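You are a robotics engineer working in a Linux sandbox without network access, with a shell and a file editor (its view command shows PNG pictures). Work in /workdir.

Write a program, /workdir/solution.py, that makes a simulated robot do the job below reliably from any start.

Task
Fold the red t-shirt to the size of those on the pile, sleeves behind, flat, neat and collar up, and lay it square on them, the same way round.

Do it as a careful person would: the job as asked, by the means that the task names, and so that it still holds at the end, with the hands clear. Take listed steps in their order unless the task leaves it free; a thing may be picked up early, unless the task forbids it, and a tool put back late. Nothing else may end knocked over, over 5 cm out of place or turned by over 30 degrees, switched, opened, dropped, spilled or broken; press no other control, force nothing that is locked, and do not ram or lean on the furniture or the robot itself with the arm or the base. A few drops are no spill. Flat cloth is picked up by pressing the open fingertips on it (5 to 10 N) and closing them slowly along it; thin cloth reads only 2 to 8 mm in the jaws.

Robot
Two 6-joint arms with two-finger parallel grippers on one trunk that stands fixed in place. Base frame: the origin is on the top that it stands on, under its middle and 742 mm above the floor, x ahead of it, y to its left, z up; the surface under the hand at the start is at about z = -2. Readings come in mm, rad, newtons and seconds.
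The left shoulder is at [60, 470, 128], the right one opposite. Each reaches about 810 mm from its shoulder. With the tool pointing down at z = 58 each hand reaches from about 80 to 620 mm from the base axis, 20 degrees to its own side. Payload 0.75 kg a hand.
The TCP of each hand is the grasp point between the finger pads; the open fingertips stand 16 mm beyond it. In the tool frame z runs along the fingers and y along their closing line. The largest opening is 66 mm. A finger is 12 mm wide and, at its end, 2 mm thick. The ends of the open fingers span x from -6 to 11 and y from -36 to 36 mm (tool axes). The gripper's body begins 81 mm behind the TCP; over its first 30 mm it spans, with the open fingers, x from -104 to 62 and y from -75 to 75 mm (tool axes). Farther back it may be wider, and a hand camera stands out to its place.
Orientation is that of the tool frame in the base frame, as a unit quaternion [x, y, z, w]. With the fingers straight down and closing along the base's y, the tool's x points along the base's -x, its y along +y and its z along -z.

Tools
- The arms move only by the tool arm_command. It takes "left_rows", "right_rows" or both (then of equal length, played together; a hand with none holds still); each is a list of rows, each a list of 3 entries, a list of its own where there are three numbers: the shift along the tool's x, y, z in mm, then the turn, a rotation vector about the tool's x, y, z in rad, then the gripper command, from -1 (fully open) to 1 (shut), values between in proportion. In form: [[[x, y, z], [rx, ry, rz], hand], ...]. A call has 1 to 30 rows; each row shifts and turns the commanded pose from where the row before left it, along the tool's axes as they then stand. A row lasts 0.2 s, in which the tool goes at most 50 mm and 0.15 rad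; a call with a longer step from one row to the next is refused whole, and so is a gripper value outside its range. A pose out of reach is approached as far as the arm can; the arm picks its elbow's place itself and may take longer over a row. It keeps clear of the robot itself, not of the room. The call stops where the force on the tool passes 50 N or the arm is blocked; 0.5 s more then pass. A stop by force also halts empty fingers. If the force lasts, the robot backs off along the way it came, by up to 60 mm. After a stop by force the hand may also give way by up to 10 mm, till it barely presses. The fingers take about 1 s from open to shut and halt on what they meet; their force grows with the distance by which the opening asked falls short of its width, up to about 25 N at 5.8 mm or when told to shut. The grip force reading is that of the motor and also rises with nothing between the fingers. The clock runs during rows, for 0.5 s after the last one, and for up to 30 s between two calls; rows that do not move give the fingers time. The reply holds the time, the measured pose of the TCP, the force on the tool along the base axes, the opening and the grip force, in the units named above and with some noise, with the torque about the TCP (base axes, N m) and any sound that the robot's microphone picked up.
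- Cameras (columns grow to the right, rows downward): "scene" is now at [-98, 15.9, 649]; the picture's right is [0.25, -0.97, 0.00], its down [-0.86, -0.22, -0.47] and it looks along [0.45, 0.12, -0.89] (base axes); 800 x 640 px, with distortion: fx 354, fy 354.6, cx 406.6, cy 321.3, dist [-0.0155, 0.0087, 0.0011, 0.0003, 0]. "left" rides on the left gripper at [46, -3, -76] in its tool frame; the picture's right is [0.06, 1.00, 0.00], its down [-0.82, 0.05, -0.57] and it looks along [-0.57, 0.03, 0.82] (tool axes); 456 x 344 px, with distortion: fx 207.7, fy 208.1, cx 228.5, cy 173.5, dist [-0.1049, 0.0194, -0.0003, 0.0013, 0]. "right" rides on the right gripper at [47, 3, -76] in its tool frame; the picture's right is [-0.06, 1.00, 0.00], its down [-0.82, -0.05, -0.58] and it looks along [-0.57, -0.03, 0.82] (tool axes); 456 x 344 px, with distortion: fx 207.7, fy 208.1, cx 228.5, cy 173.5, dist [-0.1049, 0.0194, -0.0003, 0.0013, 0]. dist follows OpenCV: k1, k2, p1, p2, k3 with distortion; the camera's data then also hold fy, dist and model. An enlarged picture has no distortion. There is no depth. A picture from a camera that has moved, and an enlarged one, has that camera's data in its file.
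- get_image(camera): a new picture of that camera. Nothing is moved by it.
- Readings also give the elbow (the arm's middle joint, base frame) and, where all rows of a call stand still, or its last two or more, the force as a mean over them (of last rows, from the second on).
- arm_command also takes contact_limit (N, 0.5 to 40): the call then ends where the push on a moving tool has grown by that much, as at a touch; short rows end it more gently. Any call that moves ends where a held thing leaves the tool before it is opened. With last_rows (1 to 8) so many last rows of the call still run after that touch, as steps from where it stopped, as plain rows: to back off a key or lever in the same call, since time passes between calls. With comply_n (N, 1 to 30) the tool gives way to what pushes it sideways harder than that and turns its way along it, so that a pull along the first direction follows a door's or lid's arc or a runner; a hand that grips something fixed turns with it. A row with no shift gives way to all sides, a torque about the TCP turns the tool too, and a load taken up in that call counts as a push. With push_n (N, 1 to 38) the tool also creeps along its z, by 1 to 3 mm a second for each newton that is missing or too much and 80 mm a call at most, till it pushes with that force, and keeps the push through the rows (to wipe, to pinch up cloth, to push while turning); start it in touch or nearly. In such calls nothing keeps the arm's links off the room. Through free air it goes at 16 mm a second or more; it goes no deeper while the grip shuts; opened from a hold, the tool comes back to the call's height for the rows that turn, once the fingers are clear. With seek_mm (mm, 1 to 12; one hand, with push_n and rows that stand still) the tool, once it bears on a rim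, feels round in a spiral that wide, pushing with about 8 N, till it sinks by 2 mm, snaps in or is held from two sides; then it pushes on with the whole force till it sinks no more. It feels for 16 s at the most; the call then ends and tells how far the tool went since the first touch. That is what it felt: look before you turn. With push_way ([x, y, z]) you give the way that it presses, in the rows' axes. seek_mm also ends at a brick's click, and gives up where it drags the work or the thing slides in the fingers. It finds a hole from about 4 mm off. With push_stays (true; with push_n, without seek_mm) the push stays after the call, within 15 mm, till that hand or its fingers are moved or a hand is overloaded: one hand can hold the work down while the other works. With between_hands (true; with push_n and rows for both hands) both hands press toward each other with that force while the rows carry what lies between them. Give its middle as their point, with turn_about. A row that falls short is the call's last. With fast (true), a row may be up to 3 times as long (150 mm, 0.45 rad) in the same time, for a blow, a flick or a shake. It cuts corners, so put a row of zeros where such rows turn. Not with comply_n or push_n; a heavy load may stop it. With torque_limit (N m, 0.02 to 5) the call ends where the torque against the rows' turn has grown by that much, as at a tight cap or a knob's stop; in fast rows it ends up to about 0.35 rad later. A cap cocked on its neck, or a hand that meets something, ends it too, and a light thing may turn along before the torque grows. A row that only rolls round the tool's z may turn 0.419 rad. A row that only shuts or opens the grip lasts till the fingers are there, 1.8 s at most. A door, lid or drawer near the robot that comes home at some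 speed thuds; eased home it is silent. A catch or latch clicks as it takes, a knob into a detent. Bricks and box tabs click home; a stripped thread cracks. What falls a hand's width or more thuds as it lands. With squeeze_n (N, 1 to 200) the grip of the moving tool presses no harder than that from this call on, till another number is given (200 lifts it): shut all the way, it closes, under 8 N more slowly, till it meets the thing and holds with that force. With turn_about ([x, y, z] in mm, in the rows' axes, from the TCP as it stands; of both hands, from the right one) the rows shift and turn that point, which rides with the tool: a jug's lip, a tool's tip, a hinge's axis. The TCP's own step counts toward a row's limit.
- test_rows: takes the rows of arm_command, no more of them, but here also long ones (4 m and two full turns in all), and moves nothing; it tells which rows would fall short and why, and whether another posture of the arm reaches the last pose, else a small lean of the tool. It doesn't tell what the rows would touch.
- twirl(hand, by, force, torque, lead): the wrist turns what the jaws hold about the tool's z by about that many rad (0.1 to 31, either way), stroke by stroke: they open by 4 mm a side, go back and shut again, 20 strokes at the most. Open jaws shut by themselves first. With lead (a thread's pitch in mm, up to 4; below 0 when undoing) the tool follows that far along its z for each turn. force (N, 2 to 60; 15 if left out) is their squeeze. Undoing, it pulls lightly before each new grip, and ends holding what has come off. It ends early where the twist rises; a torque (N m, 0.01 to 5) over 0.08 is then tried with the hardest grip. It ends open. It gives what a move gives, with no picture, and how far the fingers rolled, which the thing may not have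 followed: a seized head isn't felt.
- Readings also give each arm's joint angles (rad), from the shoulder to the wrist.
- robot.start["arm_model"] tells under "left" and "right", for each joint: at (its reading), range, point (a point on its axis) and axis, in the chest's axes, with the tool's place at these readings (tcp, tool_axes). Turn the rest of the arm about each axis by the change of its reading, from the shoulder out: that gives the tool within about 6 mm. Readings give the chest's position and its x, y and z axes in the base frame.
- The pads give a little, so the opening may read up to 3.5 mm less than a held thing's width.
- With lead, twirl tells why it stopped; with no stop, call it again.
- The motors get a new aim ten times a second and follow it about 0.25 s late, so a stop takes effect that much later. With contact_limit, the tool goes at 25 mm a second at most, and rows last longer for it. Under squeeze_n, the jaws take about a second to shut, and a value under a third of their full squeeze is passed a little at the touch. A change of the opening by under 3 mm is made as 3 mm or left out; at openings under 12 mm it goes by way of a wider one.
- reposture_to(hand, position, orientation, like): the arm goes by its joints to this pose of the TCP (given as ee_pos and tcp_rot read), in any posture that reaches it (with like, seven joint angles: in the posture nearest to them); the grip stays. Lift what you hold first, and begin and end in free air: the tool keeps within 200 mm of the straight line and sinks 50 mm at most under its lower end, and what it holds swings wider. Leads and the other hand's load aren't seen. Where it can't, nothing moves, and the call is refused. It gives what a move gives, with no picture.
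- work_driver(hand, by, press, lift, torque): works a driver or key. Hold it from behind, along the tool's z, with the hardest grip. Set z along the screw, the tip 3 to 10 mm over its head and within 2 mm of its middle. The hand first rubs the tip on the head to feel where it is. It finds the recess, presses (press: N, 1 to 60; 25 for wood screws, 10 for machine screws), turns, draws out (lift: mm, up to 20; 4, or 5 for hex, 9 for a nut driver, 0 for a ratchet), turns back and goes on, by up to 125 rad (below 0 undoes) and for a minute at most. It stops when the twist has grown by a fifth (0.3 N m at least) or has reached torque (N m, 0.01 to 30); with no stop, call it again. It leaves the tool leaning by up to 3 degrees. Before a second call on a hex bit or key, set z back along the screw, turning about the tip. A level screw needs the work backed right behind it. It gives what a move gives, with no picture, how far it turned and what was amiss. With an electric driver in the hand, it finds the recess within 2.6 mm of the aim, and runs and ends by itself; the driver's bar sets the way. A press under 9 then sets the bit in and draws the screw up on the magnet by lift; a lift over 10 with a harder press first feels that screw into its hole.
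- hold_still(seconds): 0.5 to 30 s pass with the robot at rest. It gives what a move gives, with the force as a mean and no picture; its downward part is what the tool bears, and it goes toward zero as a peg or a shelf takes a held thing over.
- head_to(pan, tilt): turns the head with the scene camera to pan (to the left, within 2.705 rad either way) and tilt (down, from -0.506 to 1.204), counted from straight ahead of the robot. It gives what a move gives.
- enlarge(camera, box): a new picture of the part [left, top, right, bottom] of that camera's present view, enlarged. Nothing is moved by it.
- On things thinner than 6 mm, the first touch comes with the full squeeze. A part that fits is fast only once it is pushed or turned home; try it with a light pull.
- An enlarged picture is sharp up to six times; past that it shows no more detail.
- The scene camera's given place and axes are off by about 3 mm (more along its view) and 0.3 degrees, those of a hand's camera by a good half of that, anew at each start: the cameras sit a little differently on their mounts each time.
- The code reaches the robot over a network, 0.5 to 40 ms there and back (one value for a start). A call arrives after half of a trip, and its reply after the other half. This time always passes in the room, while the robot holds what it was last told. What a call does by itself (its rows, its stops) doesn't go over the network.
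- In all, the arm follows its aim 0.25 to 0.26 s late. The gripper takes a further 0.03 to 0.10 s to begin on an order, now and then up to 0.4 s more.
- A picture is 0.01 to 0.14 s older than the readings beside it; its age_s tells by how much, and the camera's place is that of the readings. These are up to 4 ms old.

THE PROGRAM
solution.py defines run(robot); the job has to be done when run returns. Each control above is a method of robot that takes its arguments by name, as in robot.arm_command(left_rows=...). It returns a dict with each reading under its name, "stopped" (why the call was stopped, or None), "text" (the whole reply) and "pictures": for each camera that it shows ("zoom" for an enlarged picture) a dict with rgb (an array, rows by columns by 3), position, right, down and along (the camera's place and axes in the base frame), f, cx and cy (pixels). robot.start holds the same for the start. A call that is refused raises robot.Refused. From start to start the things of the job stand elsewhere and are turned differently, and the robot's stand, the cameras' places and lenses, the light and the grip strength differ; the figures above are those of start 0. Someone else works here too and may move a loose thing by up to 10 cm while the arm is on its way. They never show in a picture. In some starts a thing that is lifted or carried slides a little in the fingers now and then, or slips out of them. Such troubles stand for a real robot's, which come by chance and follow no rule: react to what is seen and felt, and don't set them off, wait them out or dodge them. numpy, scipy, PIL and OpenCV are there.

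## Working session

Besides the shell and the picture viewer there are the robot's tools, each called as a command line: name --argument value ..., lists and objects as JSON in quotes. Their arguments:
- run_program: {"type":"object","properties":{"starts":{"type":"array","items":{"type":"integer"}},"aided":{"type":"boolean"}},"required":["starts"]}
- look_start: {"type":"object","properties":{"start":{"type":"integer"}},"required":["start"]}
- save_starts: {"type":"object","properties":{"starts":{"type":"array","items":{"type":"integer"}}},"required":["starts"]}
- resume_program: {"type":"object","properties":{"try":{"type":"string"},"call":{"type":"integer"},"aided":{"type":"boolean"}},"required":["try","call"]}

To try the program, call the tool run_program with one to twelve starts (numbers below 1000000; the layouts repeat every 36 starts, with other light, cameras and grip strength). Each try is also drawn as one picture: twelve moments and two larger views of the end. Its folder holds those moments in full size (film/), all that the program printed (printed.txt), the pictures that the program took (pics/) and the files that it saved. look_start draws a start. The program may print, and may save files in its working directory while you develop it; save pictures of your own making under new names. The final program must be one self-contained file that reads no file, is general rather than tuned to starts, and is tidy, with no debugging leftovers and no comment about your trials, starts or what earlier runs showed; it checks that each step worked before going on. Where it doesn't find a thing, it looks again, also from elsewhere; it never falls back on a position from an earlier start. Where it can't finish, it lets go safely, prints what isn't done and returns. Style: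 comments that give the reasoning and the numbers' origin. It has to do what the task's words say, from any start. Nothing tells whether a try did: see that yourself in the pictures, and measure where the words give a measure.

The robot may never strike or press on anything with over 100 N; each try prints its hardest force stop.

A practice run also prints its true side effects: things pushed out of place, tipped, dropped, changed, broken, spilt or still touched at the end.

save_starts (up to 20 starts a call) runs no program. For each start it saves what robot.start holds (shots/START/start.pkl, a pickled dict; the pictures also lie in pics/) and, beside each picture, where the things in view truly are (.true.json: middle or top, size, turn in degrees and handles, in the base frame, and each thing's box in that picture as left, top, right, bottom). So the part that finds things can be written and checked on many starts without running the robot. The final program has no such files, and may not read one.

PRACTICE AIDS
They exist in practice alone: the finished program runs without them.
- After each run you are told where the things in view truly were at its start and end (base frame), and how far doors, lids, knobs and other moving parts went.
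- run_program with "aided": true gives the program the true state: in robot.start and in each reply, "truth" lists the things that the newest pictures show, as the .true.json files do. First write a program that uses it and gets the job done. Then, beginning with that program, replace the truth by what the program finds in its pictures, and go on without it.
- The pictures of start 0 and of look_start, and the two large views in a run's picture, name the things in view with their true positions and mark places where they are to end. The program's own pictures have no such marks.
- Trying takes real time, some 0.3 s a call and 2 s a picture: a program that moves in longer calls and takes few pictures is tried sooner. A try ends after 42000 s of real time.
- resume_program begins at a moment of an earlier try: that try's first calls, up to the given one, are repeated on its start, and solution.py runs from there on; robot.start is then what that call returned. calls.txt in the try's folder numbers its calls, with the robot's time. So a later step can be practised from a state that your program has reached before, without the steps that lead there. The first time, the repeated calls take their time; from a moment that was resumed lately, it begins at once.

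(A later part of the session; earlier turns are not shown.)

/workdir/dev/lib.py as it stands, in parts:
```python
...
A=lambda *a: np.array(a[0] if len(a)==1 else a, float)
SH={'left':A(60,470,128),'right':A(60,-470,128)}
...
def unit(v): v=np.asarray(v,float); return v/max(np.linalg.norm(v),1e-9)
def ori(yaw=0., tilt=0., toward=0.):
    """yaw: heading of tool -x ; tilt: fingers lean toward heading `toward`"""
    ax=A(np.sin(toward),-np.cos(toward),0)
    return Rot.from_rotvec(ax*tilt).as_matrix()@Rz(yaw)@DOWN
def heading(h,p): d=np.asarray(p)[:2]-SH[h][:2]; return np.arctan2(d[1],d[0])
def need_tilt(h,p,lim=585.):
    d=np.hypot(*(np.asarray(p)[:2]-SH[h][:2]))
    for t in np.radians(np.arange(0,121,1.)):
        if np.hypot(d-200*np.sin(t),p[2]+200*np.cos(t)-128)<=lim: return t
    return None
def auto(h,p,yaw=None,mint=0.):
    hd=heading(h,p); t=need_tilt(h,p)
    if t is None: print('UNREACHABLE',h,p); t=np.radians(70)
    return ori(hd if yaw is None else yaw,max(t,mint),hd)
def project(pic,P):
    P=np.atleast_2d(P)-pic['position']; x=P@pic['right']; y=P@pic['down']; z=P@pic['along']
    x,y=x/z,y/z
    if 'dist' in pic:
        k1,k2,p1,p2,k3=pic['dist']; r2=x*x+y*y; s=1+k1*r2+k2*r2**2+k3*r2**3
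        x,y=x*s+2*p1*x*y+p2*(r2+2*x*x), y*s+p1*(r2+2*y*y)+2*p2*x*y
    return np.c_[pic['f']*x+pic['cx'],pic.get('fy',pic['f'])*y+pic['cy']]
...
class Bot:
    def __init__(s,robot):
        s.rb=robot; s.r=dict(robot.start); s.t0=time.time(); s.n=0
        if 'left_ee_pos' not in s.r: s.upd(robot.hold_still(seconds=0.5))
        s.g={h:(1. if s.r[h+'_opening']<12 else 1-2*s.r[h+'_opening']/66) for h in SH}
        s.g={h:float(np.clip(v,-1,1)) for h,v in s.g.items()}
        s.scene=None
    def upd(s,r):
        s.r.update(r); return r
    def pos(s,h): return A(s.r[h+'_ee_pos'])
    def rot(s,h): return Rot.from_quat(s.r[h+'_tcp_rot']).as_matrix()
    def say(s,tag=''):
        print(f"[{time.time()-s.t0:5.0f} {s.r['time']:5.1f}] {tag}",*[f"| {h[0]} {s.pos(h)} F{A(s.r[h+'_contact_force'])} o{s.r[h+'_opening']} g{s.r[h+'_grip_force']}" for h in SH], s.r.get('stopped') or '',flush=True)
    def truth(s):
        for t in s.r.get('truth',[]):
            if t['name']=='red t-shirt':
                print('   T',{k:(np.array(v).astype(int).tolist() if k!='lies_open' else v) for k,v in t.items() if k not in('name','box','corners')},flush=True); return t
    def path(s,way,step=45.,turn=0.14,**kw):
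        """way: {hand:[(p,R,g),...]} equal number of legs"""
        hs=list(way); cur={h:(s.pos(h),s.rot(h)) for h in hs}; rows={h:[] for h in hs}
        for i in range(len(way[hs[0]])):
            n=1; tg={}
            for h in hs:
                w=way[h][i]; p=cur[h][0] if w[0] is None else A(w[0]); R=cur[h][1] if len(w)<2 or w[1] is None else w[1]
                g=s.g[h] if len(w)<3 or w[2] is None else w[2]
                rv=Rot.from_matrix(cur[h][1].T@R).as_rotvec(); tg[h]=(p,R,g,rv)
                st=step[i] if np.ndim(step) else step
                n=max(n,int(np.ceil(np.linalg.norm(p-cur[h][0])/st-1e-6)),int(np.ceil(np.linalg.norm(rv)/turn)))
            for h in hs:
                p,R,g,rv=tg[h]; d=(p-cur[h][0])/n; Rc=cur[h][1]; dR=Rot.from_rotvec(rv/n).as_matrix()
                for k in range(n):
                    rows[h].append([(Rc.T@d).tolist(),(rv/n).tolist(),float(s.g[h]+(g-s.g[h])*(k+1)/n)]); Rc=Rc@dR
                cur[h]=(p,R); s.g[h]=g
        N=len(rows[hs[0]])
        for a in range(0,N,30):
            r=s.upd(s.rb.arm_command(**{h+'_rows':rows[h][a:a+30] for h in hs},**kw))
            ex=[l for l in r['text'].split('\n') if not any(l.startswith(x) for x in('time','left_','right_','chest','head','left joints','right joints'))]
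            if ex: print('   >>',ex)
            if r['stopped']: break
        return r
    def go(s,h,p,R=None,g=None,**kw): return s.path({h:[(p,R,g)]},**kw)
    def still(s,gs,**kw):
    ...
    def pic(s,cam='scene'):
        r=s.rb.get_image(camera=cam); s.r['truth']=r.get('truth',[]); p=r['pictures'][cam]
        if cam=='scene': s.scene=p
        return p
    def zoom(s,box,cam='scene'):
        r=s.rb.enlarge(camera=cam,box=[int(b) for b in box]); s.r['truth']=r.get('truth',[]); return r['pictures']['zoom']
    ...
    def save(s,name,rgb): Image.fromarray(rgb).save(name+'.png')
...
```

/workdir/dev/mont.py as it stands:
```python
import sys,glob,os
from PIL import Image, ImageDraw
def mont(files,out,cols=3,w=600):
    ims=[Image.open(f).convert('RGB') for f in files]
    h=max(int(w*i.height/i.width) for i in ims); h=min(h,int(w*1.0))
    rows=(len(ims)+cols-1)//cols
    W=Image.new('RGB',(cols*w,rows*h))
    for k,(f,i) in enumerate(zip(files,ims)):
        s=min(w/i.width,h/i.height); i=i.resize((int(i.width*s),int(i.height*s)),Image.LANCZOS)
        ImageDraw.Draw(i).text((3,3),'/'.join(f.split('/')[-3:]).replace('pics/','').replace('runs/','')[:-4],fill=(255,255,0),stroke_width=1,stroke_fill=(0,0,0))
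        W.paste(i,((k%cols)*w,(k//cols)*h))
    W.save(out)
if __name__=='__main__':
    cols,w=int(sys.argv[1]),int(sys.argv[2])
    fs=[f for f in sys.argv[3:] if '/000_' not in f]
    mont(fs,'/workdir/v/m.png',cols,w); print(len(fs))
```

run_program --starts '[1,2,5,12]' --aided true

```text
start 1: the program ran to its end; ended at 120 s after 89 calls; force stops 1, the hardest at 61 N; side effects: none; picture: runs/006_start1/film.png
truly, at the start (base frame, mm): red t-shirt middle [306.0, 163.0, 20.0], its own corners (two of the hem, then the upper outer ends) [[304.0, 181.0, -5.0], [267.0, 126.0, -5.0], [244.0, 90.0, -1.0], [343.0, 254.0, -5.0]], the middle of its top edge [203.0, 112.0, -5.0], 24% lying open; folded green t-shirt middle [168.0, -260.0, 24.0]; folded blue t-shirt middle [176.0, -256.0, 4.0]
truly, at the end (base frame, mm): red t-shirt middle [306.0, 163.0, 20.0], its own corners (two of the hem, then the upper outer ends) [[304.0, 181.0, -5.0], [267.0, 126.0, -5.0], [244.0, 90.0, -1.0], [343.0, 254.0, -5.0]], the middle of its top edge [203.0, 112.0, -5.0], 24% lying open; folded green t-shirt middle [168.0, -260.0, 24.0]; folded blue t-shirt middle [176.0, -256.0, 4.0]; blue washing tub middle [537.0, 610.0, 29.0], turned -9.0 degrees
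he tool got"]
   >> ['stops so far: 1, the hardest at 61 N']
   >> ['stops so far: 1, the hardest at 61 N']
   >> ['stops so far: 1, the hardest at 61 N']
right [ 400. -150.] tilt 0 err [ 2.7  6.9 17.6] [ 0.6 -0.5  0.6  2.3  0.5  6.1  0.5 10.4]
   >> ['stops so far: 1, the hardest at 61 N']
   >> ['stops so far: 1, the hardest at 61 N']
   >> ['stops so far: 1, the hardest at 61 N', "stopped in row 12 (right hand): the force on the tool changed by as much as was asked; the commanded pose now lies on the row's line, as far along as the tool got"]
   >> ['stops so far: 1, the hardest at 61 N']
   >> ['stops so far: 1, the hardest at 61 N']
   >> ['stops so far: 1, the hardest at 61 N']
right [400. -60.] tilt 0 err [ 4.5  3.9 18.6] [0.7 4.4 0.8 0.1 0.7 2.9 0.7 6. ]
   >> ['stops so far: 1, the hardest at 61 N']
   >> ['stops so far: 1, the hardest at 61 N']
   >> ['stops so far: 1, the hardest at 61 N', "stopped in row 12 (right hand): the force on the tool changed by as much as was asked; the commanded pose now lies on the row's line, as far along as the tool got"]
   >> ['stops so far: 1, the hardest at 61 N']
   >> ['stops so far: 1, the hardest at 61 N']
   >> ['stops so far: 1, the hardest at 61 N']
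right [ 520. -150.] tilt 0 err [ 3.2  1.2 17.7] [ 0.5 -0.8  1.7 -0.8  0.7  1.1  0.4  4.2]
   >> ['stops so far: 1, the hardest at 61 N']
   >> ['stops so far: 1, the hardest at 61 N']
   >> ['stops so far: 1, the hardest at 61 N', "stopped in row 12 (right hand): the force on the tool changed by as much as was asked; the commanded pose now lies on the row's line, as far along as the tool got"]
   >> ['stops so far: 1, the hardest at 61 N']
   >> ['stops so far: 1, the hardest at 61 N']
   >> ['stops so far: 1, the hardest at 61 N']
right [520. -60.] tilt 12 err [-1.6  1.  14.4] [ 2.3  0.3  4.1 -0.5  4.2  1.4  3.4  3.1]
   >> ['stops so far: 1, the hardest at 61 N']
   >> ['stops so far: 1, the hardest at 61 N']
   >> ['stops so far: 1, the hardest at 61 N', "stopped in row 14 (right hand): the force on the tool changed by as much as was asked; the commanded pose now lies on the row's line, as far along as the tool got"]
   >> ['stops so far: 1, the hardest at 61 N']
   >> ['stops so far: 1, the hardest at 61 N']
   >> ['stops so far: 1, the hardest at 61 N']
right [520.  50.] tilt 35 err [ 0.2  3.9 20.9] [ 5.4  1.1  6.3 -0.2  5.4  1.3  5.9  2.7]
   >> ['stops so far: 1, the hardest at 61 N']
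   >> ['stops so far: 1, the hardest at 61 N']
t1 1799034008.107925

start 2: the program ran to its end; ended at 108 s after 82 calls; force stops 1, the hardest at 54 N; side effects: none; picture: runs/006_start2/film.png
truly, at the start (base frame, mm): red t-shirt middle [217.0, 54.0, 24.0], its own corners (two of the hem, then the upper outer ends) [[228.0, 69.0, 0.0], [164.0, 54.0, 0.0], [123.0, 44.0, 4.0], [307.0, 94.0, 0.0]], the middle of its top edge [107.0, 88.0, 0.0], 23% lying open; blue washing tub middle [531.0, 521.0, 34.0], turned -17.0 degrees; folded green t-shirt middle [182.0, -225.0, 28.0]; folded blue t-shirt middle [190.0, -222.0, 9.0]
truly, at the end (base frame, mm): red t-shirt middle [217.0, 54.0, 24.0], its own corners (two of the hem, then the upper outer ends) [[228.0, 69.0, 0.0], [164.0, 54.0, 0.0], [123.0, 44.0, 4.0], [307.0, 94.0, 0.0]], the middle of its top edge [107.0, 88.0, 0.0], 23% lying open; folded green t-shirt middle [182.0, -225.0, 28.0]; folded blue t-shirt middle [190.0, -222.0, 9.0]; blue washing tub middle [531.0, 521.0, 34.0], turned -17.0 degrees
ot"]
   >> ['stops so far: 1, the hardest at 54 N']
   >> ['stops so far: 1, the hardest at 54 N']
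   >> ['stops so far: 1, the hardest at 54 N']
right [ 400. -150.] tilt 0 err [ 0.  -0.4  4.4] [-0.3 -0.6 -0.3  6.  -0.3  9.1 -0.5 14.3]
   >> ['stops so far: 1, the hardest at 54 N']
   >> ['stops so far: 1, the hardest at 54 N']
   >> ['stops so far: 1, the hardest at 54 N', "stopped in row 13 (right hand): the force on the tool changed by as much as was asked; the commanded pose now lies on the row's line, as far along as the tool got"]
   >> ['stops so far: 1, the hardest at 54 N']
   >> ['stops so far: 1, the hardest at 54 N']
   >> ['stops so far: 1, the hardest at 54 N']
right [400. -60.] tilt 0 err [ 2.1  1.5 20. ] [-0.4 -0.3 -0.4  1.  -0.5  5.9 -0.5  8.6]
   >> ['stops so far: 1, the hardest at 54 N']
   >> ['stops so far: 1, the hardest at 54 N']
   >> ['stops so far: 1, the hardest at 54 N', "stopped in row 12 (right hand): the force on the tool changed by as much as was asked; the commanded pose now lies on the row's line, as far along as the tool got"]
   >> ['stops so far: 1, the hardest at 54 N']
   >> ['stops so far: 1, the hardest at 54 N']
   >> ['stops so far: 1, the hardest at 54 N']
right [ 520. -150.] tilt 0 err [ 1.7  2.8 13.2] [-0.7  0.1 -0.5  0.9 -0.4  2.4 -0.4  4.9]
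   >> ['stops so far: 1, the hardest at 54 N']
   >> ['stops so far: 1, the hardest at 54 N']
   >> ['stops so far: 1, the hardest at 54 N', "stopped in row 13 (right hand): the force on the tool changed by as much as was asked; the commanded pose now lies on the row's line, as far along as the tool got"]
   >> ['stops so far: 1, the hardest at 54 N']
   >> ['stops so far: 1, the hardest at 54 N']
   >> ['stops so far: 1, the hardest at 54 N']
right [520. -60.] tilt 13 err [ 3.3  2.2 19.5] [-0.9  2.6 -0.8  2.7 -0.8  3.9 -0.7  5.2]
   >> ['stops so far: 1, the hardest at 54 N']
   >> ['stops so far: 1, the hardest at 54 N']
   >> ['stops so far: 1, the hardest at 54 N', "stopped in row 14 (right hand): the force on the tool changed by as much as was asked; the commanded pose now lies on the row's line, as far along as the tool got"]
   >> ['stops so far: 1, the hardest at 54 N']
   >> ['stops so far: 1, the hardest at 54 N']
   >> ['stops so far: 1, the hardest at 54 N']
right [520.  50.] tilt 36 err [ 4.3  3.5 17.8] [-1.3  1.  -1.3  2.6 -1.2  1.2 -0.6  1.3]
   >> ['stops so far: 1, the hardest at 54 N']
   >> ['stops so far: 1, the hardest at 54 N']
t1 1799033997.2888439

start 5: the program ran to its end; ended at 103 s after 75 calls; force stops 1, the hardest at 52 N; side effects: none; picture: runs/006_start5/film.png
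truly, at the start (base frame, mm): red t-shirt middle [417.0, 3.0, 22.0], its own corners (two of the hem, then the upper outer ends) [[430.0, 17.0, -2.0], [364.0, 11.0, -2.0], [322.0, 7.0, 2.0], [512.0, 31.0, -3.0]], the middle of its top edge [313.0, 53.0, -2.0], 24% lying open; folded green t-shirt middle [446.0, -407.0, 26.0]; folded blue t-shirt middle [454.0, -406.0, 6.0]
truly, at the end (base frame, mm): red t-shirt middle [417.0, 3.0, 22.0], its own corners (two of the hem, then the upper outer ends) [[430.0, 17.0, -2.0], [364.0, 11.0, -2.0], [322.0, 7.0, 2.0], [512.0, 31.0, -3.0]], the middle of its top edge [313.0, 53.0, -2.0], 24% lying open; folded green t-shirt middle [446.0, -407.0, 26.0]; folded blue t-shirt middle [454.0, -406.0, 6.0]
at 52 N']
   >> ['stops so far: 1, the hardest at 52 N']
   >> ['stops so far: 1, the hardest at 52 N']
left [250. 280.] tilt 0 err [ 3.7 -4.6 13.4] [ 0.6  3.1  0.6  6.4  0.5 13.7  0.4 26.3]
   >> ['stops so far: 1, the hardest at 52 N']
   >> ['stops so far: 1, the hardest at 52 N']
   >> ['stops so far: 1, the hardest at 52 N']
   >> ['stops so far: 1, the hardest at 52 N', "stopped in row 8 (right hand): the force on the tool changed by as much as was asked; the commanded pose now lies on the row's line, as far along as the tool got"]
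   >> ['stops so far: 1, the hardest at 52 N']
   >> ['stops so far: 1, the hardest at 52 N']
   >> ['stops so far: 1, the hardest at 52 N']
right [ 130. -150.] tilt 0 err [2.1 1.  1. ] [ 1.7  1.6  1.6  2.2  1.6 10.9  1.5 21.4]
   >> ['stops so far: 1, the hardest at 52 N']
   >> ['stops so far: 1, the hardest at 52 N']
   >> ['stops so far: 1, the hardest at 52 N', "stopped in row 11 (right hand): the force on the tool changed by as much as was asked; the commanded pose now lies on the row's line, as far along as the tool got"]
   >> ['stops so far: 1, the hardest at 52 N']
   >> ['stops so far: 1, the hardest at 52 N']
   >> ['stops so far: 1, the hardest at 52 N']
right [130. 150.] tilt 15 err [-2.   3.1  9.2] [ 3.4 -0.9  4.7  0.3  3.6  1.9  3.2  4.1]
   >> ['stops so far: 1, the hardest at 52 N']
   >> ['stops so far: 1, the hardest at 52 N']
   >> ['stops so far: 1, the hardest at 52 N', "stopped in row 12 (right hand): the force on the tool changed by as much as was asked; the commanded pose now lies on the row's line, as far along as the tool got"]
   >> ['stops so far: 1, the hardest at 52 N']
   >> ['stops so far: 1, the hardest at 52 N']
   >> ['stops so far: 1, the hardest at 52 N']
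right [ 250. -150.] tilt 0 err [ 3.6  4.  15.3] [ 1.1  0.6  1.2  2.9  1.2  9.3  1.2 18.3]
   >> ['stops so far: 1, the hardest at 52 N']
   >> ['stops so far: 1, the hardest at 52 N']
   >> ['stops so far: 1, the hardest at 52 N', "stopped in row 12 (right hand): the force on the tool changed by as much as was asked; the commanded pose now lies on the row's line, as far along as the tool got"]
   >> ['stops so far: 1, the hardest at 52 N']
   >> ['stops so far: 1, the hardest at 52 N']
   >> ['stops so far: 1, the hardest at 52 N']
right [250. 150.] tilt 22 err [ 1.7  2.4 11.1] [ 3.  -0.9  4.2  0.   2.8  2.3  2.2  5.1]
   >> ['stops so far: 1, the hardest at 52 N']
   >> ['stops so far: 1, the hardest at 52 N']
t1 1799033992.1775038

start 12: the program ran to its end; ended at 110 s after 82 calls; force stops 0; side effects: none; picture: runs/006_start12/film.png
truly, at the start (base frame, mm): red t-shirt middle [244.0, 178.0, 20.0], its own corners (two of the hem, then the upper outer ends) [[251.0, 195.0, -4.0], [193.0, 164.0, -4.0], [156.0, 143.0, 0.0], [320.0, 241.0, -5.0]], the middle of its top edge [129.0, 182.0, -4.0], 24% lying open; folded green t-shirt middle [370.0, -252.0, 24.0]; folded blue t-shirt middle [373.0, -244.0, 4.0]; blue washing tub middle [469.0, 632.0, 30.0], turned -4.0 degrees
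truly, at the end (base frame, mm): red t-shirt middle [244.0, 178.0, 20.0], its own corners (two of the hem, then the upper outer ends) [[251.0, 195.0, -4.0], [193.0, 164.0, -4.0], [156.0, 143.0, 0.0], [320.0, 241.0, -5.0]], the middle of its top edge [129.0, 182.0, -4.0], 24% lying open; folded green t-shirt middle [370.0, -252.0, 24.0]; folded blue t-shirt middle [373.0, -244.0, 4.0]; blue washing tub middle [469.0, 632.0, 30.0], turned -4.0 degrees
w lies on the row's line, as far along as the tool got"]
left [250. -60.] tilt 0 err [ 3.  -1.8 17.3] [ 1.3 -0.1  1.3  0.5  1.1  1.3  1.1  5.9]
   >> ["stopped in row 13 (left hand): the force on the tool changed by as much as was asked; the commanded pose now lies on the row's line, as far along as the tool got"]
left [400.  50.] tilt 0 err [ 1.2 -6.  20.2] [ 0.5 -0.7  0.4  0.6  0.4  1.9  0.3  6.4]
   >> ["stopped in row 12 (left hand): the force on the tool changed by as much as was asked; the commanded pose now lies on the row's line, as far along as the tool got"]
left [520.  50.] tilt 14 err [ 3.6 -1.4 12.8] [ 3.3 -0.6  3.4  1.1  3.6  1.1  3.   3.3]
   >> ["stopped in row 13 (left hand): the force on the tool changed by as much as was asked; the commanded pose now lies on the row's line, as far along as the tool got"]
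left [520. 150.] tilt 0 err [ 2.  -4.6 20.8] [ 3.1 -0.2  1.5  0.2  0.2  1.1  0.1  4.3]
   >> ["stopped in row 13 (left hand): the force on the tool changed by as much as was asked; the commanded pose now lies on the row's line, as far along as the tool got"]
left [520. 280.] tilt 0 err [ 6.8  0.1 21.6] [ 0.  -0.8  0.   0.3 -0.1  4.5 -0.1 10.2]
   >> ["stopped in row 9 (right hand): the force on the tool changed by as much as was asked; the commanded pose now lies on the row's line, as far along as the tool got"]
right [ 130. -150.] tilt 0 err [3.4 0.3 2.2] [-2.6  4.2 -2.5  1.3 -2.5 11.4 -2.6 21.5]
   >> ["stopped in row 12 (right hand): the force on the tool changed by as much as was asked; the commanded pose now lies on the row's line, as far along as the tool got"]
right [250. -60.] tilt 0 err [ 1.1  6.1 14.3] [-2.1  6.  -2.1  3.2 -2.1  4.5 -2.1  7.3]
   >> ["stopped in row 13 (right hand): the force on the tool changed by as much as was asked; the commanded pose now lies on the row's line, as far along as the tool got"]
right [400.  50.] tilt 14 err [ 2.5  1.  15.7] [ 1.4 -1.4  1.2  0.6  1.6  1.8  1.5  6.3]
   >> ["stopped in row 13 (right hand): the force on the tool changed by as much as was asked; the commanded pose now lies on the row's line, as far along as the tool got"]
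right [520. -60.] tilt 12 err [ 0.   2.6 17.3] [ 2.6 -0.8  3.3  0.   2.1  2.5  2.1  4.3]
   >> ["stopped in row 14 (right hand): the force on the tool changed by as much as was asked; the commanded pose now lies on the row's line, as far along as the tool got"]
right [520.  50.] tilt 35 err [ 2.7  0.9 21.1] [6.9 0.5 6.9 1.1 6.9 0.6 6.9 3.5]
t1 1799033997.879717
```

```bash
cd /workdir; for s in 1 2 5; do grep -v -e "^   >> \['stops so far[^,]*, the hardest at [0-9]* N'\]" -e "changed by as much" runs/006_start$s/printed.txt | cut -c1-420 | head -12; done; python3 - <<'E'
import sys; sys.path.insert(0,'dev')
from lib import *
ims=[]
for s in (1,2,5,12):
    for h,tip,R,z,zt in pickle.load(open(f'runs/006_start{s}/touch.pkl','rb')):
        im=z['rgb'].copy(); 
        t=tip.copy(); t[2]=zt
        for d in(-10,0,10):
            for a,b_ in(([d,-10,0],[d,10,0]),([-10,d,0],[10,d,0])):
                u=project(z,[t+a,t+b_]).astype(int); cv2.line(im,tuple(u[0]),tuple(u[1]),(0,255,0) if d else (255,0,0),2)
        im=cv2.resize(im,(200,160),interpolation=cv2.INTER_AREA); cv2.putText(im,f'{s}{h[0]} {int(tip[0])},{int(tip[1])}',(2,150),0,.45,(0,0,255)); ims.append(im)
while len(ims)%8: ims.append(ims[0]*0)
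Image.fromarray(np.vstack([np.hstack(ims[i:i+8]) for i in range(0,len(ims),8)])).save('v/m.png')
E
```

```text
t0 1799033886.0411456
   T {'centre': [306, 163, 20], 'top_z': 67, 'own_corners': [[304, 181, -5], [267, 126, -5], [244, 90, -1], [343, 254, -5]], 'lies_open': 0.24, 'neck': [203, 112, -5]}
   >> ['stops so far: 1, the hardest at 61 N', 'stopped in row 1 (left hand): the force on the tool passed its limit at 61 N (the readings are from after the stop); the commanded pose is now the measured one']
left [130. 280.] tilt 0 err [3.4 0.8 2. ] [-0.6  6.8 -0.6 18.1 -0.7 36.  -0.5  2. ]
left [250. -60.] tilt 0 err [-0.3 -0.8  7.1] [-1.8 -0.6 -1.8  0.4 -1.8  1.  -1.9  4.5]
left [400. -60.] tilt 16 err [ 0.9 -2.5 17.3] [1.1 0.6 1.1 1.  1.  9.3 1.  9.6]
left [520.  50.] tilt 14 err [ 3.  -1.5 18.5] [1.4 0.5 3.1 0.4 2.4 0.9 1.5 2.1]
left [520. 150.] tilt 0 err [ 3.  -2.5 21.6] [ 0.8  0.   1.1 -1.  -0.2  3.4 -0.4  6.5]
left [520. 280.] tilt 0 err [ 4.4 -0.3 23. ] [ 0.1 -1.1  0.2  1.5  0.2  4.6  0.1 12.8]
right [250. -60.] tilt 0 err [-0.1 -1.1  1.2] [ 0.7  5.3  0.7  4.   0.7  8.1  0.7 15.4]
right [ 400. -150.] tilt 0 err [ 2.7  6.9 17.6] [ 0.6 -0.5  0.6  2.3  0.5  6.1  0.5 10.4]
right [400. -60.] tilt 0 err [ 4.5  3.9 18.6] [0.7 4.4 0.8 0.1 0.7 2.9 0.7 6. ]
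t0 1799033886.3846524
   T {'centre': [217, 54, 24], 'top_z': 72, 'own_corners': [[228, 69, 0], [164, 54, 0], [123, 44, 4], [307, 94, 0]], 'lies_open': 0.23, 'neck': [107, 88, 0]}
   >> ['stops so far: 1, the hardest at 54 N', 'stopped in row 1 (left hand): the force on the tool passed its limit at 54 N (the readings are from after the stop); the commanded pose is now the measured one']
left [130. 280.] tilt 0 err [1.7 1.6 3.2] [ 0.6  7.3  0.6 17.6  0.5 29.6  0.7  1.7]
left [250. 280.] tilt 0 err [ 2.6 -5.7  9.6] [ 0.3  4.9  0.3  4.1  0.1 14.8  0.  27.2]
left [400. -60.] tilt 16 err [-2.5  1.5  9. ] [6.  2.5 5.6 0.  5.5 0.3 5.9 2.1]
left [400. 150.] tilt 0 err [ 4.8 -3.4 16.6] [ 0.6 -1.8  0.5  2.   0.5  4.1  0.4 11.3]
left [400. 280.] tilt 0 err [ 5.4 -3.1 12.4] [ 0.   1.7  0.   2.8 -0.1  9.3 -0.1 14.3]
left [520.  50.] tilt 14 err [-2.5  0.1 12.7] [4.7 3.8 4.5 5.2 4.5 7.1 4.4 7.8]
right [ 400. -150.] tilt 0 err [ 0.  -0.4  4.4] [-0.3 -0.6 -0.3  6.  -0.3  9.1 -0.5 14.3]
right [400. -60.] tilt 0 err [ 2.1  1.5 20. ] [-0.4 -0.3 -0.4  1.  -0.5  5.9 -0.5  8.6]
right [ 520. -150.] tilt 0 err [ 1.7  2.8 13.2] [-0.7  0.1 -0.5  0.9 -0.4  2.4 -0.4  4.9]
t0 1799033886.6805854
   T {'centre': [417, 3, 22], 'top_z': 70, 'own_corners': [[430, 17, -2], [364, 11, -2], [322, 7, 2], [512, 31, -3]], 'lies_open': 0.24, 'neck': [313, 53, -2]}
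left [ 130. -150.] tilt 15 err [ 0.5  3.7 -8.8] [ 4.   3.   4.   5.2  4.  10.4  4.  12. ]
left [130. 150.] tilt 0 err [ 1.2 -6.  14.5] [ 1.3 -0.2  1.2  1.6  1.2 12.8  1.1 24.9]
   >> ['stops so far: 1, the hardest at 52 N', 'stopped in row 1 (left hand): the force on the tool passed its limit at 52 N (the readings are from after the stop); the commanded pose is now the measured one']
left [130. 280.] tilt 0 err [ 0.4 -6.8  9.6] [ 1.   5.4  0.9 15.5  0.8 31.1  0.8  3.3]
left [ 250. -150.] tilt 22 err [-0.6 -2.2  7.5] [ 4.6 -0.9  4.6  5.5  4.6  8.8  4.4  4.2]
left [250. 150.] tilt 0 err [ 3.5 -6.6 17.3] [ 1.2  0.   1.   2.   0.8  8.9  0.7 17.3]
left [250. 280.] tilt 0 err [ 3.7 -4.6 13.4] [ 0.6  3.1  0.6  6.4  0.5 13.7  0.4 26.3]
right [ 130. -150.] tilt 0 err [2.1 1.  1. ] [ 1.7  1.6  1.6  2.2  1.6 10.9  1.5 21.4]
right [130. 150.] tilt 15 err [-2.   3.1  9.2] [ 3.4 -0.9  4.7  0.3  3.6  1.9  3.2  4.1]
right [ 250. -150.] tilt 0 err [ 3.6  4.  15.3] [ 1.1  0.6  1.2  2.9  1.2  9.3  1.2 18.3]
```

View /workdir/v/m.png

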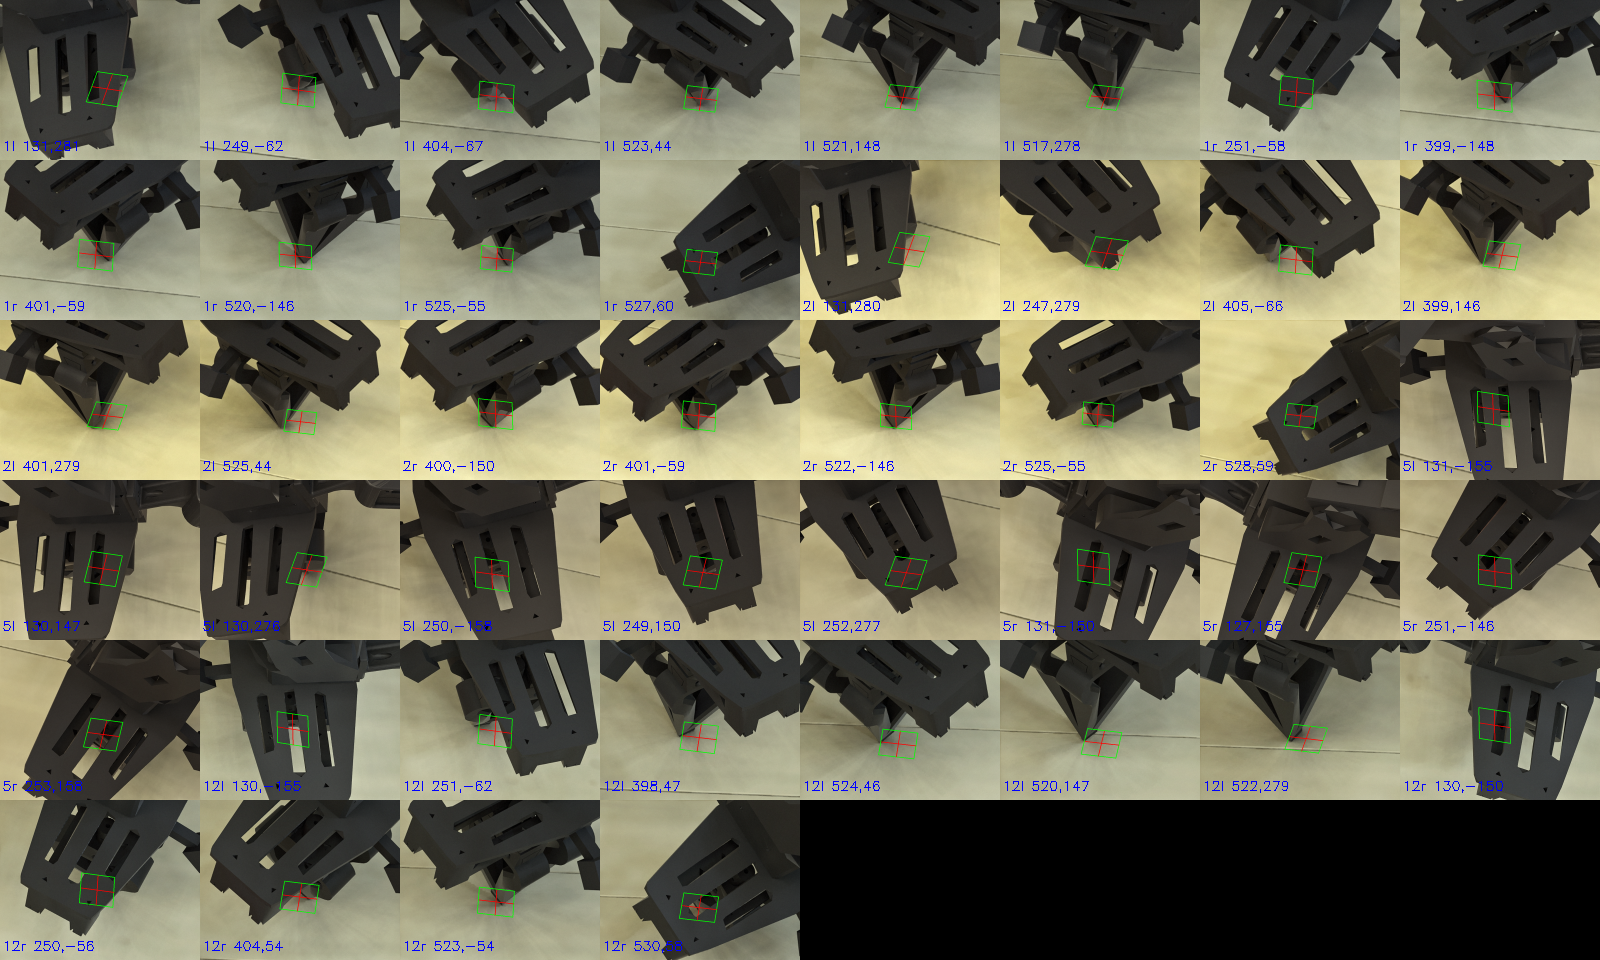

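```bash
cd /workdir; cat >> dev/lib.py <<'E'
def ik(h,p,R):
    """heading, upper-arm lean, elbow bend, forearm roll, wrist pitch, tool roll (right-arm signs)"""
    w=np.asarray(p)-199.7*R[:,2]-SH[h]; q1=np.arctan2(w[1],w[0]); r=np.hypot(w[0],w[1]); d=np.hypot(r,w[2])
    a,c=305.9,300.
    if d>=a+c: return None
    lean=np.arctan2(r,w[2])-np.arccos((a*a+d*d-c*c)/(2*a*d)); bend=np.pi-np.arccos((a*a+c*c-d*d)/(2*a*c))
    F=Rot.from_euler('ZY',[q1,lean+bend]).as_matrix()
    q4,q5,q6=Rot.from_matrix(F.T@R).as_euler('ZYZ')
    return A(q1,lean-0.196,bend+0.196,q4,q5,q6)
E
cat > solution.py <<'E'
import sys; sys.path.insert(0,'/workdir/dev')
from lib import *
def run(robot):
    b=Bot(robot); rng=np.random.default_rng(1); log=[]
    for h,sg in(('left',1),('right',-1)):
        b.go(h,(250,450*sg,250),ori(0),1)
    for h,sg in(('left',1),('right',-1)):
        p=A(300,200*sg,250); R=auto(h,p); t=b.r['time']
        b.upd(robot.reposture_to(hand=h,position=p.tolist(),orientation=Rot.from_matrix(R).as_quat().tolist())); print('reposture',b.r['time']-t,b.pos(h))
        for i in range(36):
            while 1:
                p2=A(rng.uniform(180,520),sg*rng.uniform(-50,300),rng.uniform(130,400)) if i%3==0 else p+rng.normal(size=3)*(30 if i%3==1 else 6)
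                if p2[2]>120 and need_tilt(h,p2) is not None and need_tilt(h,p2)<.7: break
            R2=auto(h,p2,heading(h,p2)+rng.uniform(-.8,.8)) if i%3==0 else R
            if ik(h,p2,R2) is None or ik(h,p2,R2)[2]<.4 or ik(h,p2,R2)[4]>2.15: continue
            rv=Rot.from_matrix(R.T@R2).as_rotvec(); n=int(max(np.linalg.norm(p2-p)/45,np.linalg.norm(rv)/.14))+1
            rows=[]; Rc=R; qs=[ik(h,p,R)]
            for k in range(n):
                rows.append([(Rc.T@(p2-p)/n).tolist(),(rv/n).tolist(),1]); Rc=Rc@Rot.from_rotvec(rv/n).as_matrix(); qs.append(ik(h,p+(p2-p)*(k+1)/n,Rc))
            r=b.upd(robot.arm_command(**{h+'_rows':rows}))
            if len(r['text'].split('\n'))>22: print(r['text'].split('\n')[-2:])
            p,R=p2,R2
            log.append((h,p,R,qs,b.pos(h),b.rot(h),r[h+'_joint angles'],r[h+'_contact_force']))
        b.go(h,(250,450*sg,250),ori(0))
    pickle.dump(log,open('log.pkl','wb'))
E
```

```text
(no output)
```

run_program --starts '[1,2,12]'

```text
start 1: the program ran to its end; ended at 88 s after 74 calls; force stops 0; side effects: none; picture: runs/007_start1/film.png
truly, at the start (base frame, mm): red t-shirt middle [306.0, 163.0, 20.0], its own corners (two of the hem, then the upper outer ends) [[304.0, 181.0, -5.0], [267.0, 126.0, -5.0], [244.0, 90.0, -1.0], [343.0, 254.0, -5.0]], the middle of its top edge [203.0, 112.0, -5.0], 24% lying open; folded green t-shirt middle [168.0, -260.0, 24.0]; folded blue t-shirt middle [176.0, -256.0, 4.0]
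truly, at the end (base frame, mm): red t-shirt middle [306.0, 163.0, 20.0], its own corners (two of the hem, then the upper outer ends) [[304.0, 181.0, -5.0], [267.0, 126.0, -5.0], [244.0, 90.0, -1.0], [343.0, 254.0, -5.0]], the middle of its top edge [203.0, 112.0, -5.0], 24% lying open; folded green t-shirt middle [168.0, -260.0, 24.0]; folded blue t-shirt middle [176.0, -256.0, 4.0]; blue washing tub middle [537.0, 610.0, 29.0], turned -9.0 degrees
reposture 1.6 [298.8 203.5 243.9]
reposture 1.5 [ 298.  -203.4  244.4]

start 2: the program ran to its end; ended at 85 s after 74 calls; force stops 0; side effects: none; picture: runs/007_start2/film.png
truly, at the start (base frame, mm): red t-shirt middle [217.0, 54.0, 24.0], its own corners (two of the hem, then the upper outer ends) [[228.0, 69.0, 0.0], [164.0, 54.0, 0.0], [123.0, 44.0, 4.0], [307.0, 94.0, 0.0]], the middle of its top edge [107.0, 88.0, 0.0], 23% lying open; blue washing tub middle [531.0, 521.0, 34.0], turned -17.0 degrees; folded green t-shirt middle [182.0, -225.0, 28.0]; folded blue t-shirt middle [190.0, -222.0, 9.0]
truly, at the end (base frame, mm): red t-shirt middle [217.0, 54.0, 24.0], its own corners (two of the hem, then the upper outer ends) [[228.0, 69.0, 0.0], [164.0, 54.0, 0.0], [123.0, 44.0, 4.0], [307.0, 94.0, 0.0]], the middle of its top edge [107.0, 88.0, 0.0], 23% lying open; folded green t-shirt middle [182.0, -225.0, 28.0]; folded blue t-shirt middle [190.0, -222.0, 9.0]; blue washing tub middle [531.0, 521.0, 34.0], turned -17.0 degrees
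reposture 1.5 [298.3 202.5 244.4]
reposture 1.5 [ 297.6 -202.5  244.3]

start 12: the program ran to its end; ended at 87 s after 74 calls; force stops 0; side effects: none; picture: runs/007_start12/film.png
truly, at the start (base frame, mm): red t-shirt middle [244.0, 178.0, 20.0], its own corners (two of the hem, then the upper outer ends) [[251.0, 195.0, -4.0], [193.0, 164.0, -4.0], [156.0, 143.0, 0.0], [320.0, 241.0, -5.0]], the middle of its top edge [129.0, 182.0, -4.0], 24% lying open; folded green t-shirt middle [370.0, -252.0, 24.0]; folded blue t-shirt middle [373.0, -244.0, 4.0]; blue washing tub middle [469.0, 632.0, 30.0], turned -4.0 degrees
truly, at the end (base frame, mm): red t-shirt middle [244.0, 178.0, 20.0], its own corners (two of the hem, then the upper outer ends) [[251.0, 195.0, -4.0], [193.0, 164.0, -4.0], [156.0, 143.0, 0.0], [320.0, 241.0, -5.0]], the middle of its top edge [129.0, 182.0, -4.0], 24% lying open; folded green t-shirt middle [370.0, -252.0, 24.0]; folded blue t-shirt middle [373.0, -244.0, 4.0]; blue washing tub middle [469.0, 632.0, 30.0], turned -4.0 degrees
reposture 1.5 [297.9 202.3 244. ]
reposture 1.5 [ 298.3 -202.6  243.7]
```

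```bash
cd /workdir; python3 - <<'E'
import sys; sys.path.insert(0,'dev')
from lib import *
np.set_printoptions(precision=1)
for s in (1,2,12):
    log=pickle.load(open(f'runs/007_start{s}/log.pkl','rb'))
    for h in SH:
        L=[l for l in log if l[0]==h]
        out=[]
        for j in range(6):
            best=None
            for w in np.arange(0,0.03,0.0005):
                x=None; e=[]
                for l in L:
                    for q in l[3]:
                        x=q[j] if x is None else np.clip(x,q[j]-w,q[j]+w)
                    e.append((ik(h,l[4],l[5])[j]-x+np.pi)%(2*np.pi)-np.pi)
                e=np.array(e[1:])
                if best is None or e.std()<best[0]: best=(e.std(),w,e.mean())
            out.append('w%.1f m%.1f s%.1f'%(best[1]*1e3,best[2]*1e3,best[0]*1e3))
        print(s,h,out)
log=pickle.load(open(f'runs/007_start1/log.pkl','rb'))
for l in log[:18]:
    print(l[1],l[4]-l[1],(ik(l[0],l[4],l[5])-l[3][-1])[:3]*1e3,(l[3][-1]-l[3][-2])[:3]*1e3,len(l[3]),l[7])
E
```

```text
1 left ['w2.0 m-0.8 s4.3', 'w15.0 m15.8 s7.7', 'w14.0 m10.3 s11.8', 'w2.5 m-0.1 s3.2', 'w9.5 m-1.3 s7.1', 'w3.0 m-0.3 s3.8']
1 right ['w0.0 m-1.4 s3.6', 'w13.5 m14.0 s6.4', 'w15.0 m12.0 s10.3', 'w2.0 m0.2 s2.2', 'w9.0 m-1.1 s5.7', 'w3.0 m-2.6 s3.5']
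2 left ['w0.5 m0.6 s4.6', 'w13.0 m16.1 s9.8', 'w11.0 m7.5 s15.8', 'w1.0 m-1.9 s3.5', 'w3.0 m2.0 s8.7', 'w1.5 m0.6 s5.2']
2 right ['w0.5 m-1.5 s2.8', 'w12.5 m10.0 s6.8', 'w13.5 m16.7 s8.0', 'w2.5 m0.1 s1.9', 'w4.5 m-3.9 s5.8', 'w1.5 m-3.2 s4.1']
12 left ['w2.0 m-0.9 s2.2', 'w12.0 m16.7 s7.4', 'w10.5 m7.6 s6.7', 'w2.0 m0.4 s2.4', 'w4.0 m1.1 s4.5', 'w3.5 m-0.1 s2.3']
12 right ['w1.0 m-1.3 s2.4', 'w11.5 m11.9 s4.8', 'w11.0 m13.5 s4.7', 'w3.0 m0.1 s3.2', 'w4.5 m-3.0 s4.2', 'w2.5 m-3.0 s3.3']
[354.  282.7 168.9] [ 0.1  0.7 -3.6] [ 1.2 13.2 -3.3] [35.4  5.9 27.4] 9 [3.4, -1.7, 2.2]
[381.2 296.1 152.8] [-4.7  3.4 -5.5] [ 1.1  0.7 18.3] [ 70.9  64.7 -23.9] 2 [-4.8, 1.7, -0.9]
[384.7 298.2 154.6] [-3.   1.7 -5.6] [-0.9  3.5 14.9] [  9.8   5.1 -12.5] 2 [-4.7, 2.4, -1.7]
[436.2 138.4 219. ] [ -0.5   0.5 -10.2] [ 0.2  7.7 21.8] [ -46.1  177.8 -345.1] 5 [-5.8, 5.0, -4.0]
[421.7 156.3 220.2] [  3.3  -3.9 -16.4] [ -2.   48.6 -23.7] [   8.2 -114.3  186.4] 2 [7.7, -7.6, 3.8]
[420.  151.6 218.7] [  3.5  -0.4 -16.3] [  4.4  40.7 -11.2] [-9.8  7.1 -6.2] 2 [5.3, -4.9, 2.4]
[435.1  48.1 261. ] [ -1.4   0.4 -11. ] [-1.8  6.5 20.3] [-32.3  27.8 -61.9] 5 [-6.4, 7.4, -4.2]
[353.8  -8.5 255.8] [ -0.7  -4.  -14.2] [-4.4 29.6 -8.4] [-67.7   6.7  -5.3] 4 [3.1, -5.7, 4.2]
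[351.3  -7.2 257.1] [  1.8  -4.3 -19.1] [ -0.4  39.6 -10.1] [ -3.2 -11.3  14.5] 2 [5.6, -9.3, 3.9]
[219.4 168.2 339.7] [ 2.  -4.7 -9.1] [ 1.  14.6 14.6] [-17.3 -56.2  27.2] 8 [2.6, -4.8, 3.0]
[238.8 188.1 324.3] [ 0.4 -3.5 -6.4] [-1.8 25.1 -7. ] [ 79.3 -46.8 110.9] 2 [3.1, -5.2, 4.0]
[228.9 189.1 324.9] [ 2.4 -2.2 -7.1] [ 6.1 21.9 -0.2] [-23.8 -20.3  21.3] 2 [3.8, -6.2, 5.5]
[469.9 157.5 200.2] [-3.1  1.3 -9.4] [-0.8 -8.6 47.2] [  35.6  141.5 -180. ] 8 [-7.5, 6.3, -3.2]
[466.9 160.4 201.3] [ -0.4  -1.6 -12.1] [-2.5 17.6 10.4] [  1.  -22.9  36.3] 2 [5.6, -4.3, 2.6]
[463.9 164.  206.6] [  0.2  -2.8 -19.2] [-3.3 30.2 13.3] [  2.  -20.   16.5] 2 [9.1, -7.3, 3.0]
[245.1 -21.5 360.9] [-0.1  2.9 -7.8] [ 6.3 -8.1 33.4] [-72.5  30.4 -95.6] 9 [-2.8, 7.7, -5.7]
[245.4 -19.8 355. ] [  1.9  -3.3 -16.5] [ 5.1 18.3 19.6] [  2.1 -24.2  60.4] 2 [2.3, -10.1, 6.8]
[464.1  48.7 188.1] [ -0.7   2.1 -11. ] [ 3.7 -1.4 36.4] [ 46.5  90.7 -83.9] 8 [-6.8, 7.3, -3.8]
```

```bash
cd /workdir; python3 - <<'E'
s=open('dev/lib.py').read()
a=s.index("    def path(s,way"); b=s.index("    def go(s,h")
new='''    def note(s,r):
        ex=[l for l in r['text'].split('\\n') if not any(l.startswith(x) for x in('time','left_','right_','chest','head','left joints','right joints','stops so far')) and 'changed by as much' not in l]
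        if ex: print('   >>',[e[:200] for e in ex])
        return ex
    def path(s,way,step=48.,turn=0.145,**kw):
        """way: {hand:[(p,R,g),...]} equal number of legs"""
        hs=list(way); cur=dict(s.cmd); rows={h:[] for h in hs}; trace={h:[cur[h]] for h in hs}; g0=dict(s.g)
        for i in range(len(way[hs[0]])):
            n=1; tg={}
            for h in hs:
                w=way[h][i]; p=cur[h][0] if w[0] is None else A(w[0]); R=cur[h][1] if len(w)<2 or w[1] is None else w[1]
                g=s.g[h] if len(w)<3 or w[2] is None else w[2]
                rv=Rot.from_matrix(cur[h][1].T@R).as_rotvec(); tg[h]=(p,R,g,rv)
                st=step[i] if np.ndim(step) else step
                n=max(n,int(np.ceil(np.linalg.norm(p-cur[h][0])/st-1e-6)),int(np.ceil(np.linalg.norm(rv)/turn)))
            for h in hs:
                p,R,g,rv=tg[h]; d=(p-cur[h][0])/n; Rc=cur[h][1]; dR=Rot.from_rotvec(rv/n).as_matrix()
                for k in range(n):
                    rows[h].append([(Rc.T@d).tolist(),(rv/n).tolist(),float(g)]); Rc=Rc@dR; trace[h].append((cur[h][0]+d*(k+1),Rc))
                cur[h]=(p,R); s.g[h]=g
        N=len(rows[hs[0]])
        for a in range(0,N,30):
            r=s.upd(s.rb.arm_command(**{h+'_rows':rows[h][a:a+30] for h in hs},**kw)); ex=s.note(r)
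            for h in hs: s.cmd[h]=trace[h][min(a+30,N)]
            if r['stopped']:
                import re
                m=re.search(r'row (\\d+)',r['stopped']); k=a+int(m.group(1)) if m else a+1
                for h in hs:
                    if 'changed by as much' in r['stopped']:
                        p0,p1=trace[h][k-1][0],trace[h][k][0]; u=unit(p1-p0)
                        s.cmd[h]=(p0+u*((s.pos(h)-p0)@u),trace[h][k][1])
                    else: s.cmd[h]=(s.pos(h),s.rot(h))
                break
        for h in hs:
            if np.linalg.norm(s.cmd[h][0]-s.pos(h))>32: print('   resync',h,s.cmd[h][0],s.pos(h)); s.cmd[h]=(s.pos(h),s.rot(h))
        return r
'''
s=s[:a]+new+s[b:]
s=s.replace("        s.scene=None\n    def upd","        s.scene=None; s.cmd={h:(s.pos(h),s.rot(h)) for h in SH}\n    def upd")
s+='''
import os
def start_no(): return int(os.getcwd().split('start')[-1])
'''
open('dev/lib.py','w').write(s)
E
cat > solution.py <<'E'
import sys; sys.path.insert(0,'/workdir/dev')
from lib import *
def run(robot):
    b=Bot(robot); b.pic(); t=b.truth(); c=A(t['centre'])
    b.path({'left':[((250,450,250),ori(0),-1)],'right':[((250,-450,250),ori(0),-1)]})
    def view(h,cam,hd):
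        al=unit(c-cam); rt=unit(np.cross(al,[0,0,1])); dn=np.cross(al,rt)
        # camera upside down as on the hand
        M=np.c_[-rt,-dn,al]; Mc=np.c_[[0,1,0],[-.82,0,-.57],[-.57,0,.82]]
        R=Rot.from_matrix(M@np.linalg.inv(Mc)).as_matrix(); p=cam-R@A(46,0,-76)
        try: b.upd(robot.reposture_to(hand=h,position=p.tolist(),orientation=Rot.from_matrix(R).as_quat().tolist()))
        except robot.Refused as e: print(e); return
        b.cmd[h]=(p,R); z=b.zoom([118,85,338,250],h); b.save('v%d'%hd,z['rgb'][::-1,::-1])
    for hd in(60,110,160):
        a=np.radians(hd); view('left',c+A(np.cos(a)*170,np.sin(a)*170,200),hd)
    b.path({'left':[(b.cmd['left'][0]+[0,0,80],),((250,450,250),ori(0),-1)]})
    for hd in(210,250,290):
        a=np.radians(hd); view('right',c+A(np.cos(a)*170,np.sin(a)*170,200),hd)
E
```

```text
(no output)
```

run_program --starts '[8]' --aided true

```text
start 8: the program ran to its end; ended at 15 s after 15 calls; force stops 0; side effects: none; picture: runs/008_start8/film.png
truly, at the start (base frame, mm): red t-shirt middle [311.0, 8.0, 20.0], its own corners (two of the hem, then the upper outer ends) [[321.0, 24.0, -4.0], [258.0, 3.0, -4.0], [218.0, -12.0, 0.0], [397.0, 57.0, -4.0]], the middle of its top edge [198.0, 31.0, -4.0], 24% lying open; folded green t-shirt middle [306.0, -364.0, 24.0]; folded blue t-shirt middle [309.0, -356.0, 5.0]
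truly, at the end (base frame, mm): red t-shirt middle [311.0, 8.0, 20.0], its own corners (two of the hem, then the upper outer ends) [[321.0, 24.0, -4.0], [258.0, 3.0, -4.0], [218.0, -12.0, 0.0], [397.0, 57.0, -4.0]], the middle of its top edge [198.0, 31.0, -4.0], 24% lying open; folded green t-shirt middle [306.0, -364.0, 24.0]; folded blue t-shirt middle [309.0, -356.0, 5.0]; blue washing tub middle [558.0, 510.0, 30.0], turned -11.0 degrees
   T {'centre': [311, 8, 20], 'top_z': 68, 'own_corners': [[321, 24, -4], [258, 3, -4], [218, -12, 0], [397, 57, -4]], 'lies_open': 0.24, 'neck': [198, 31, -4]}
```

```bash
cd /workdir; python3 dev/mont.py 3 600 runs/008_start8/v*.png
```

```text
6
```

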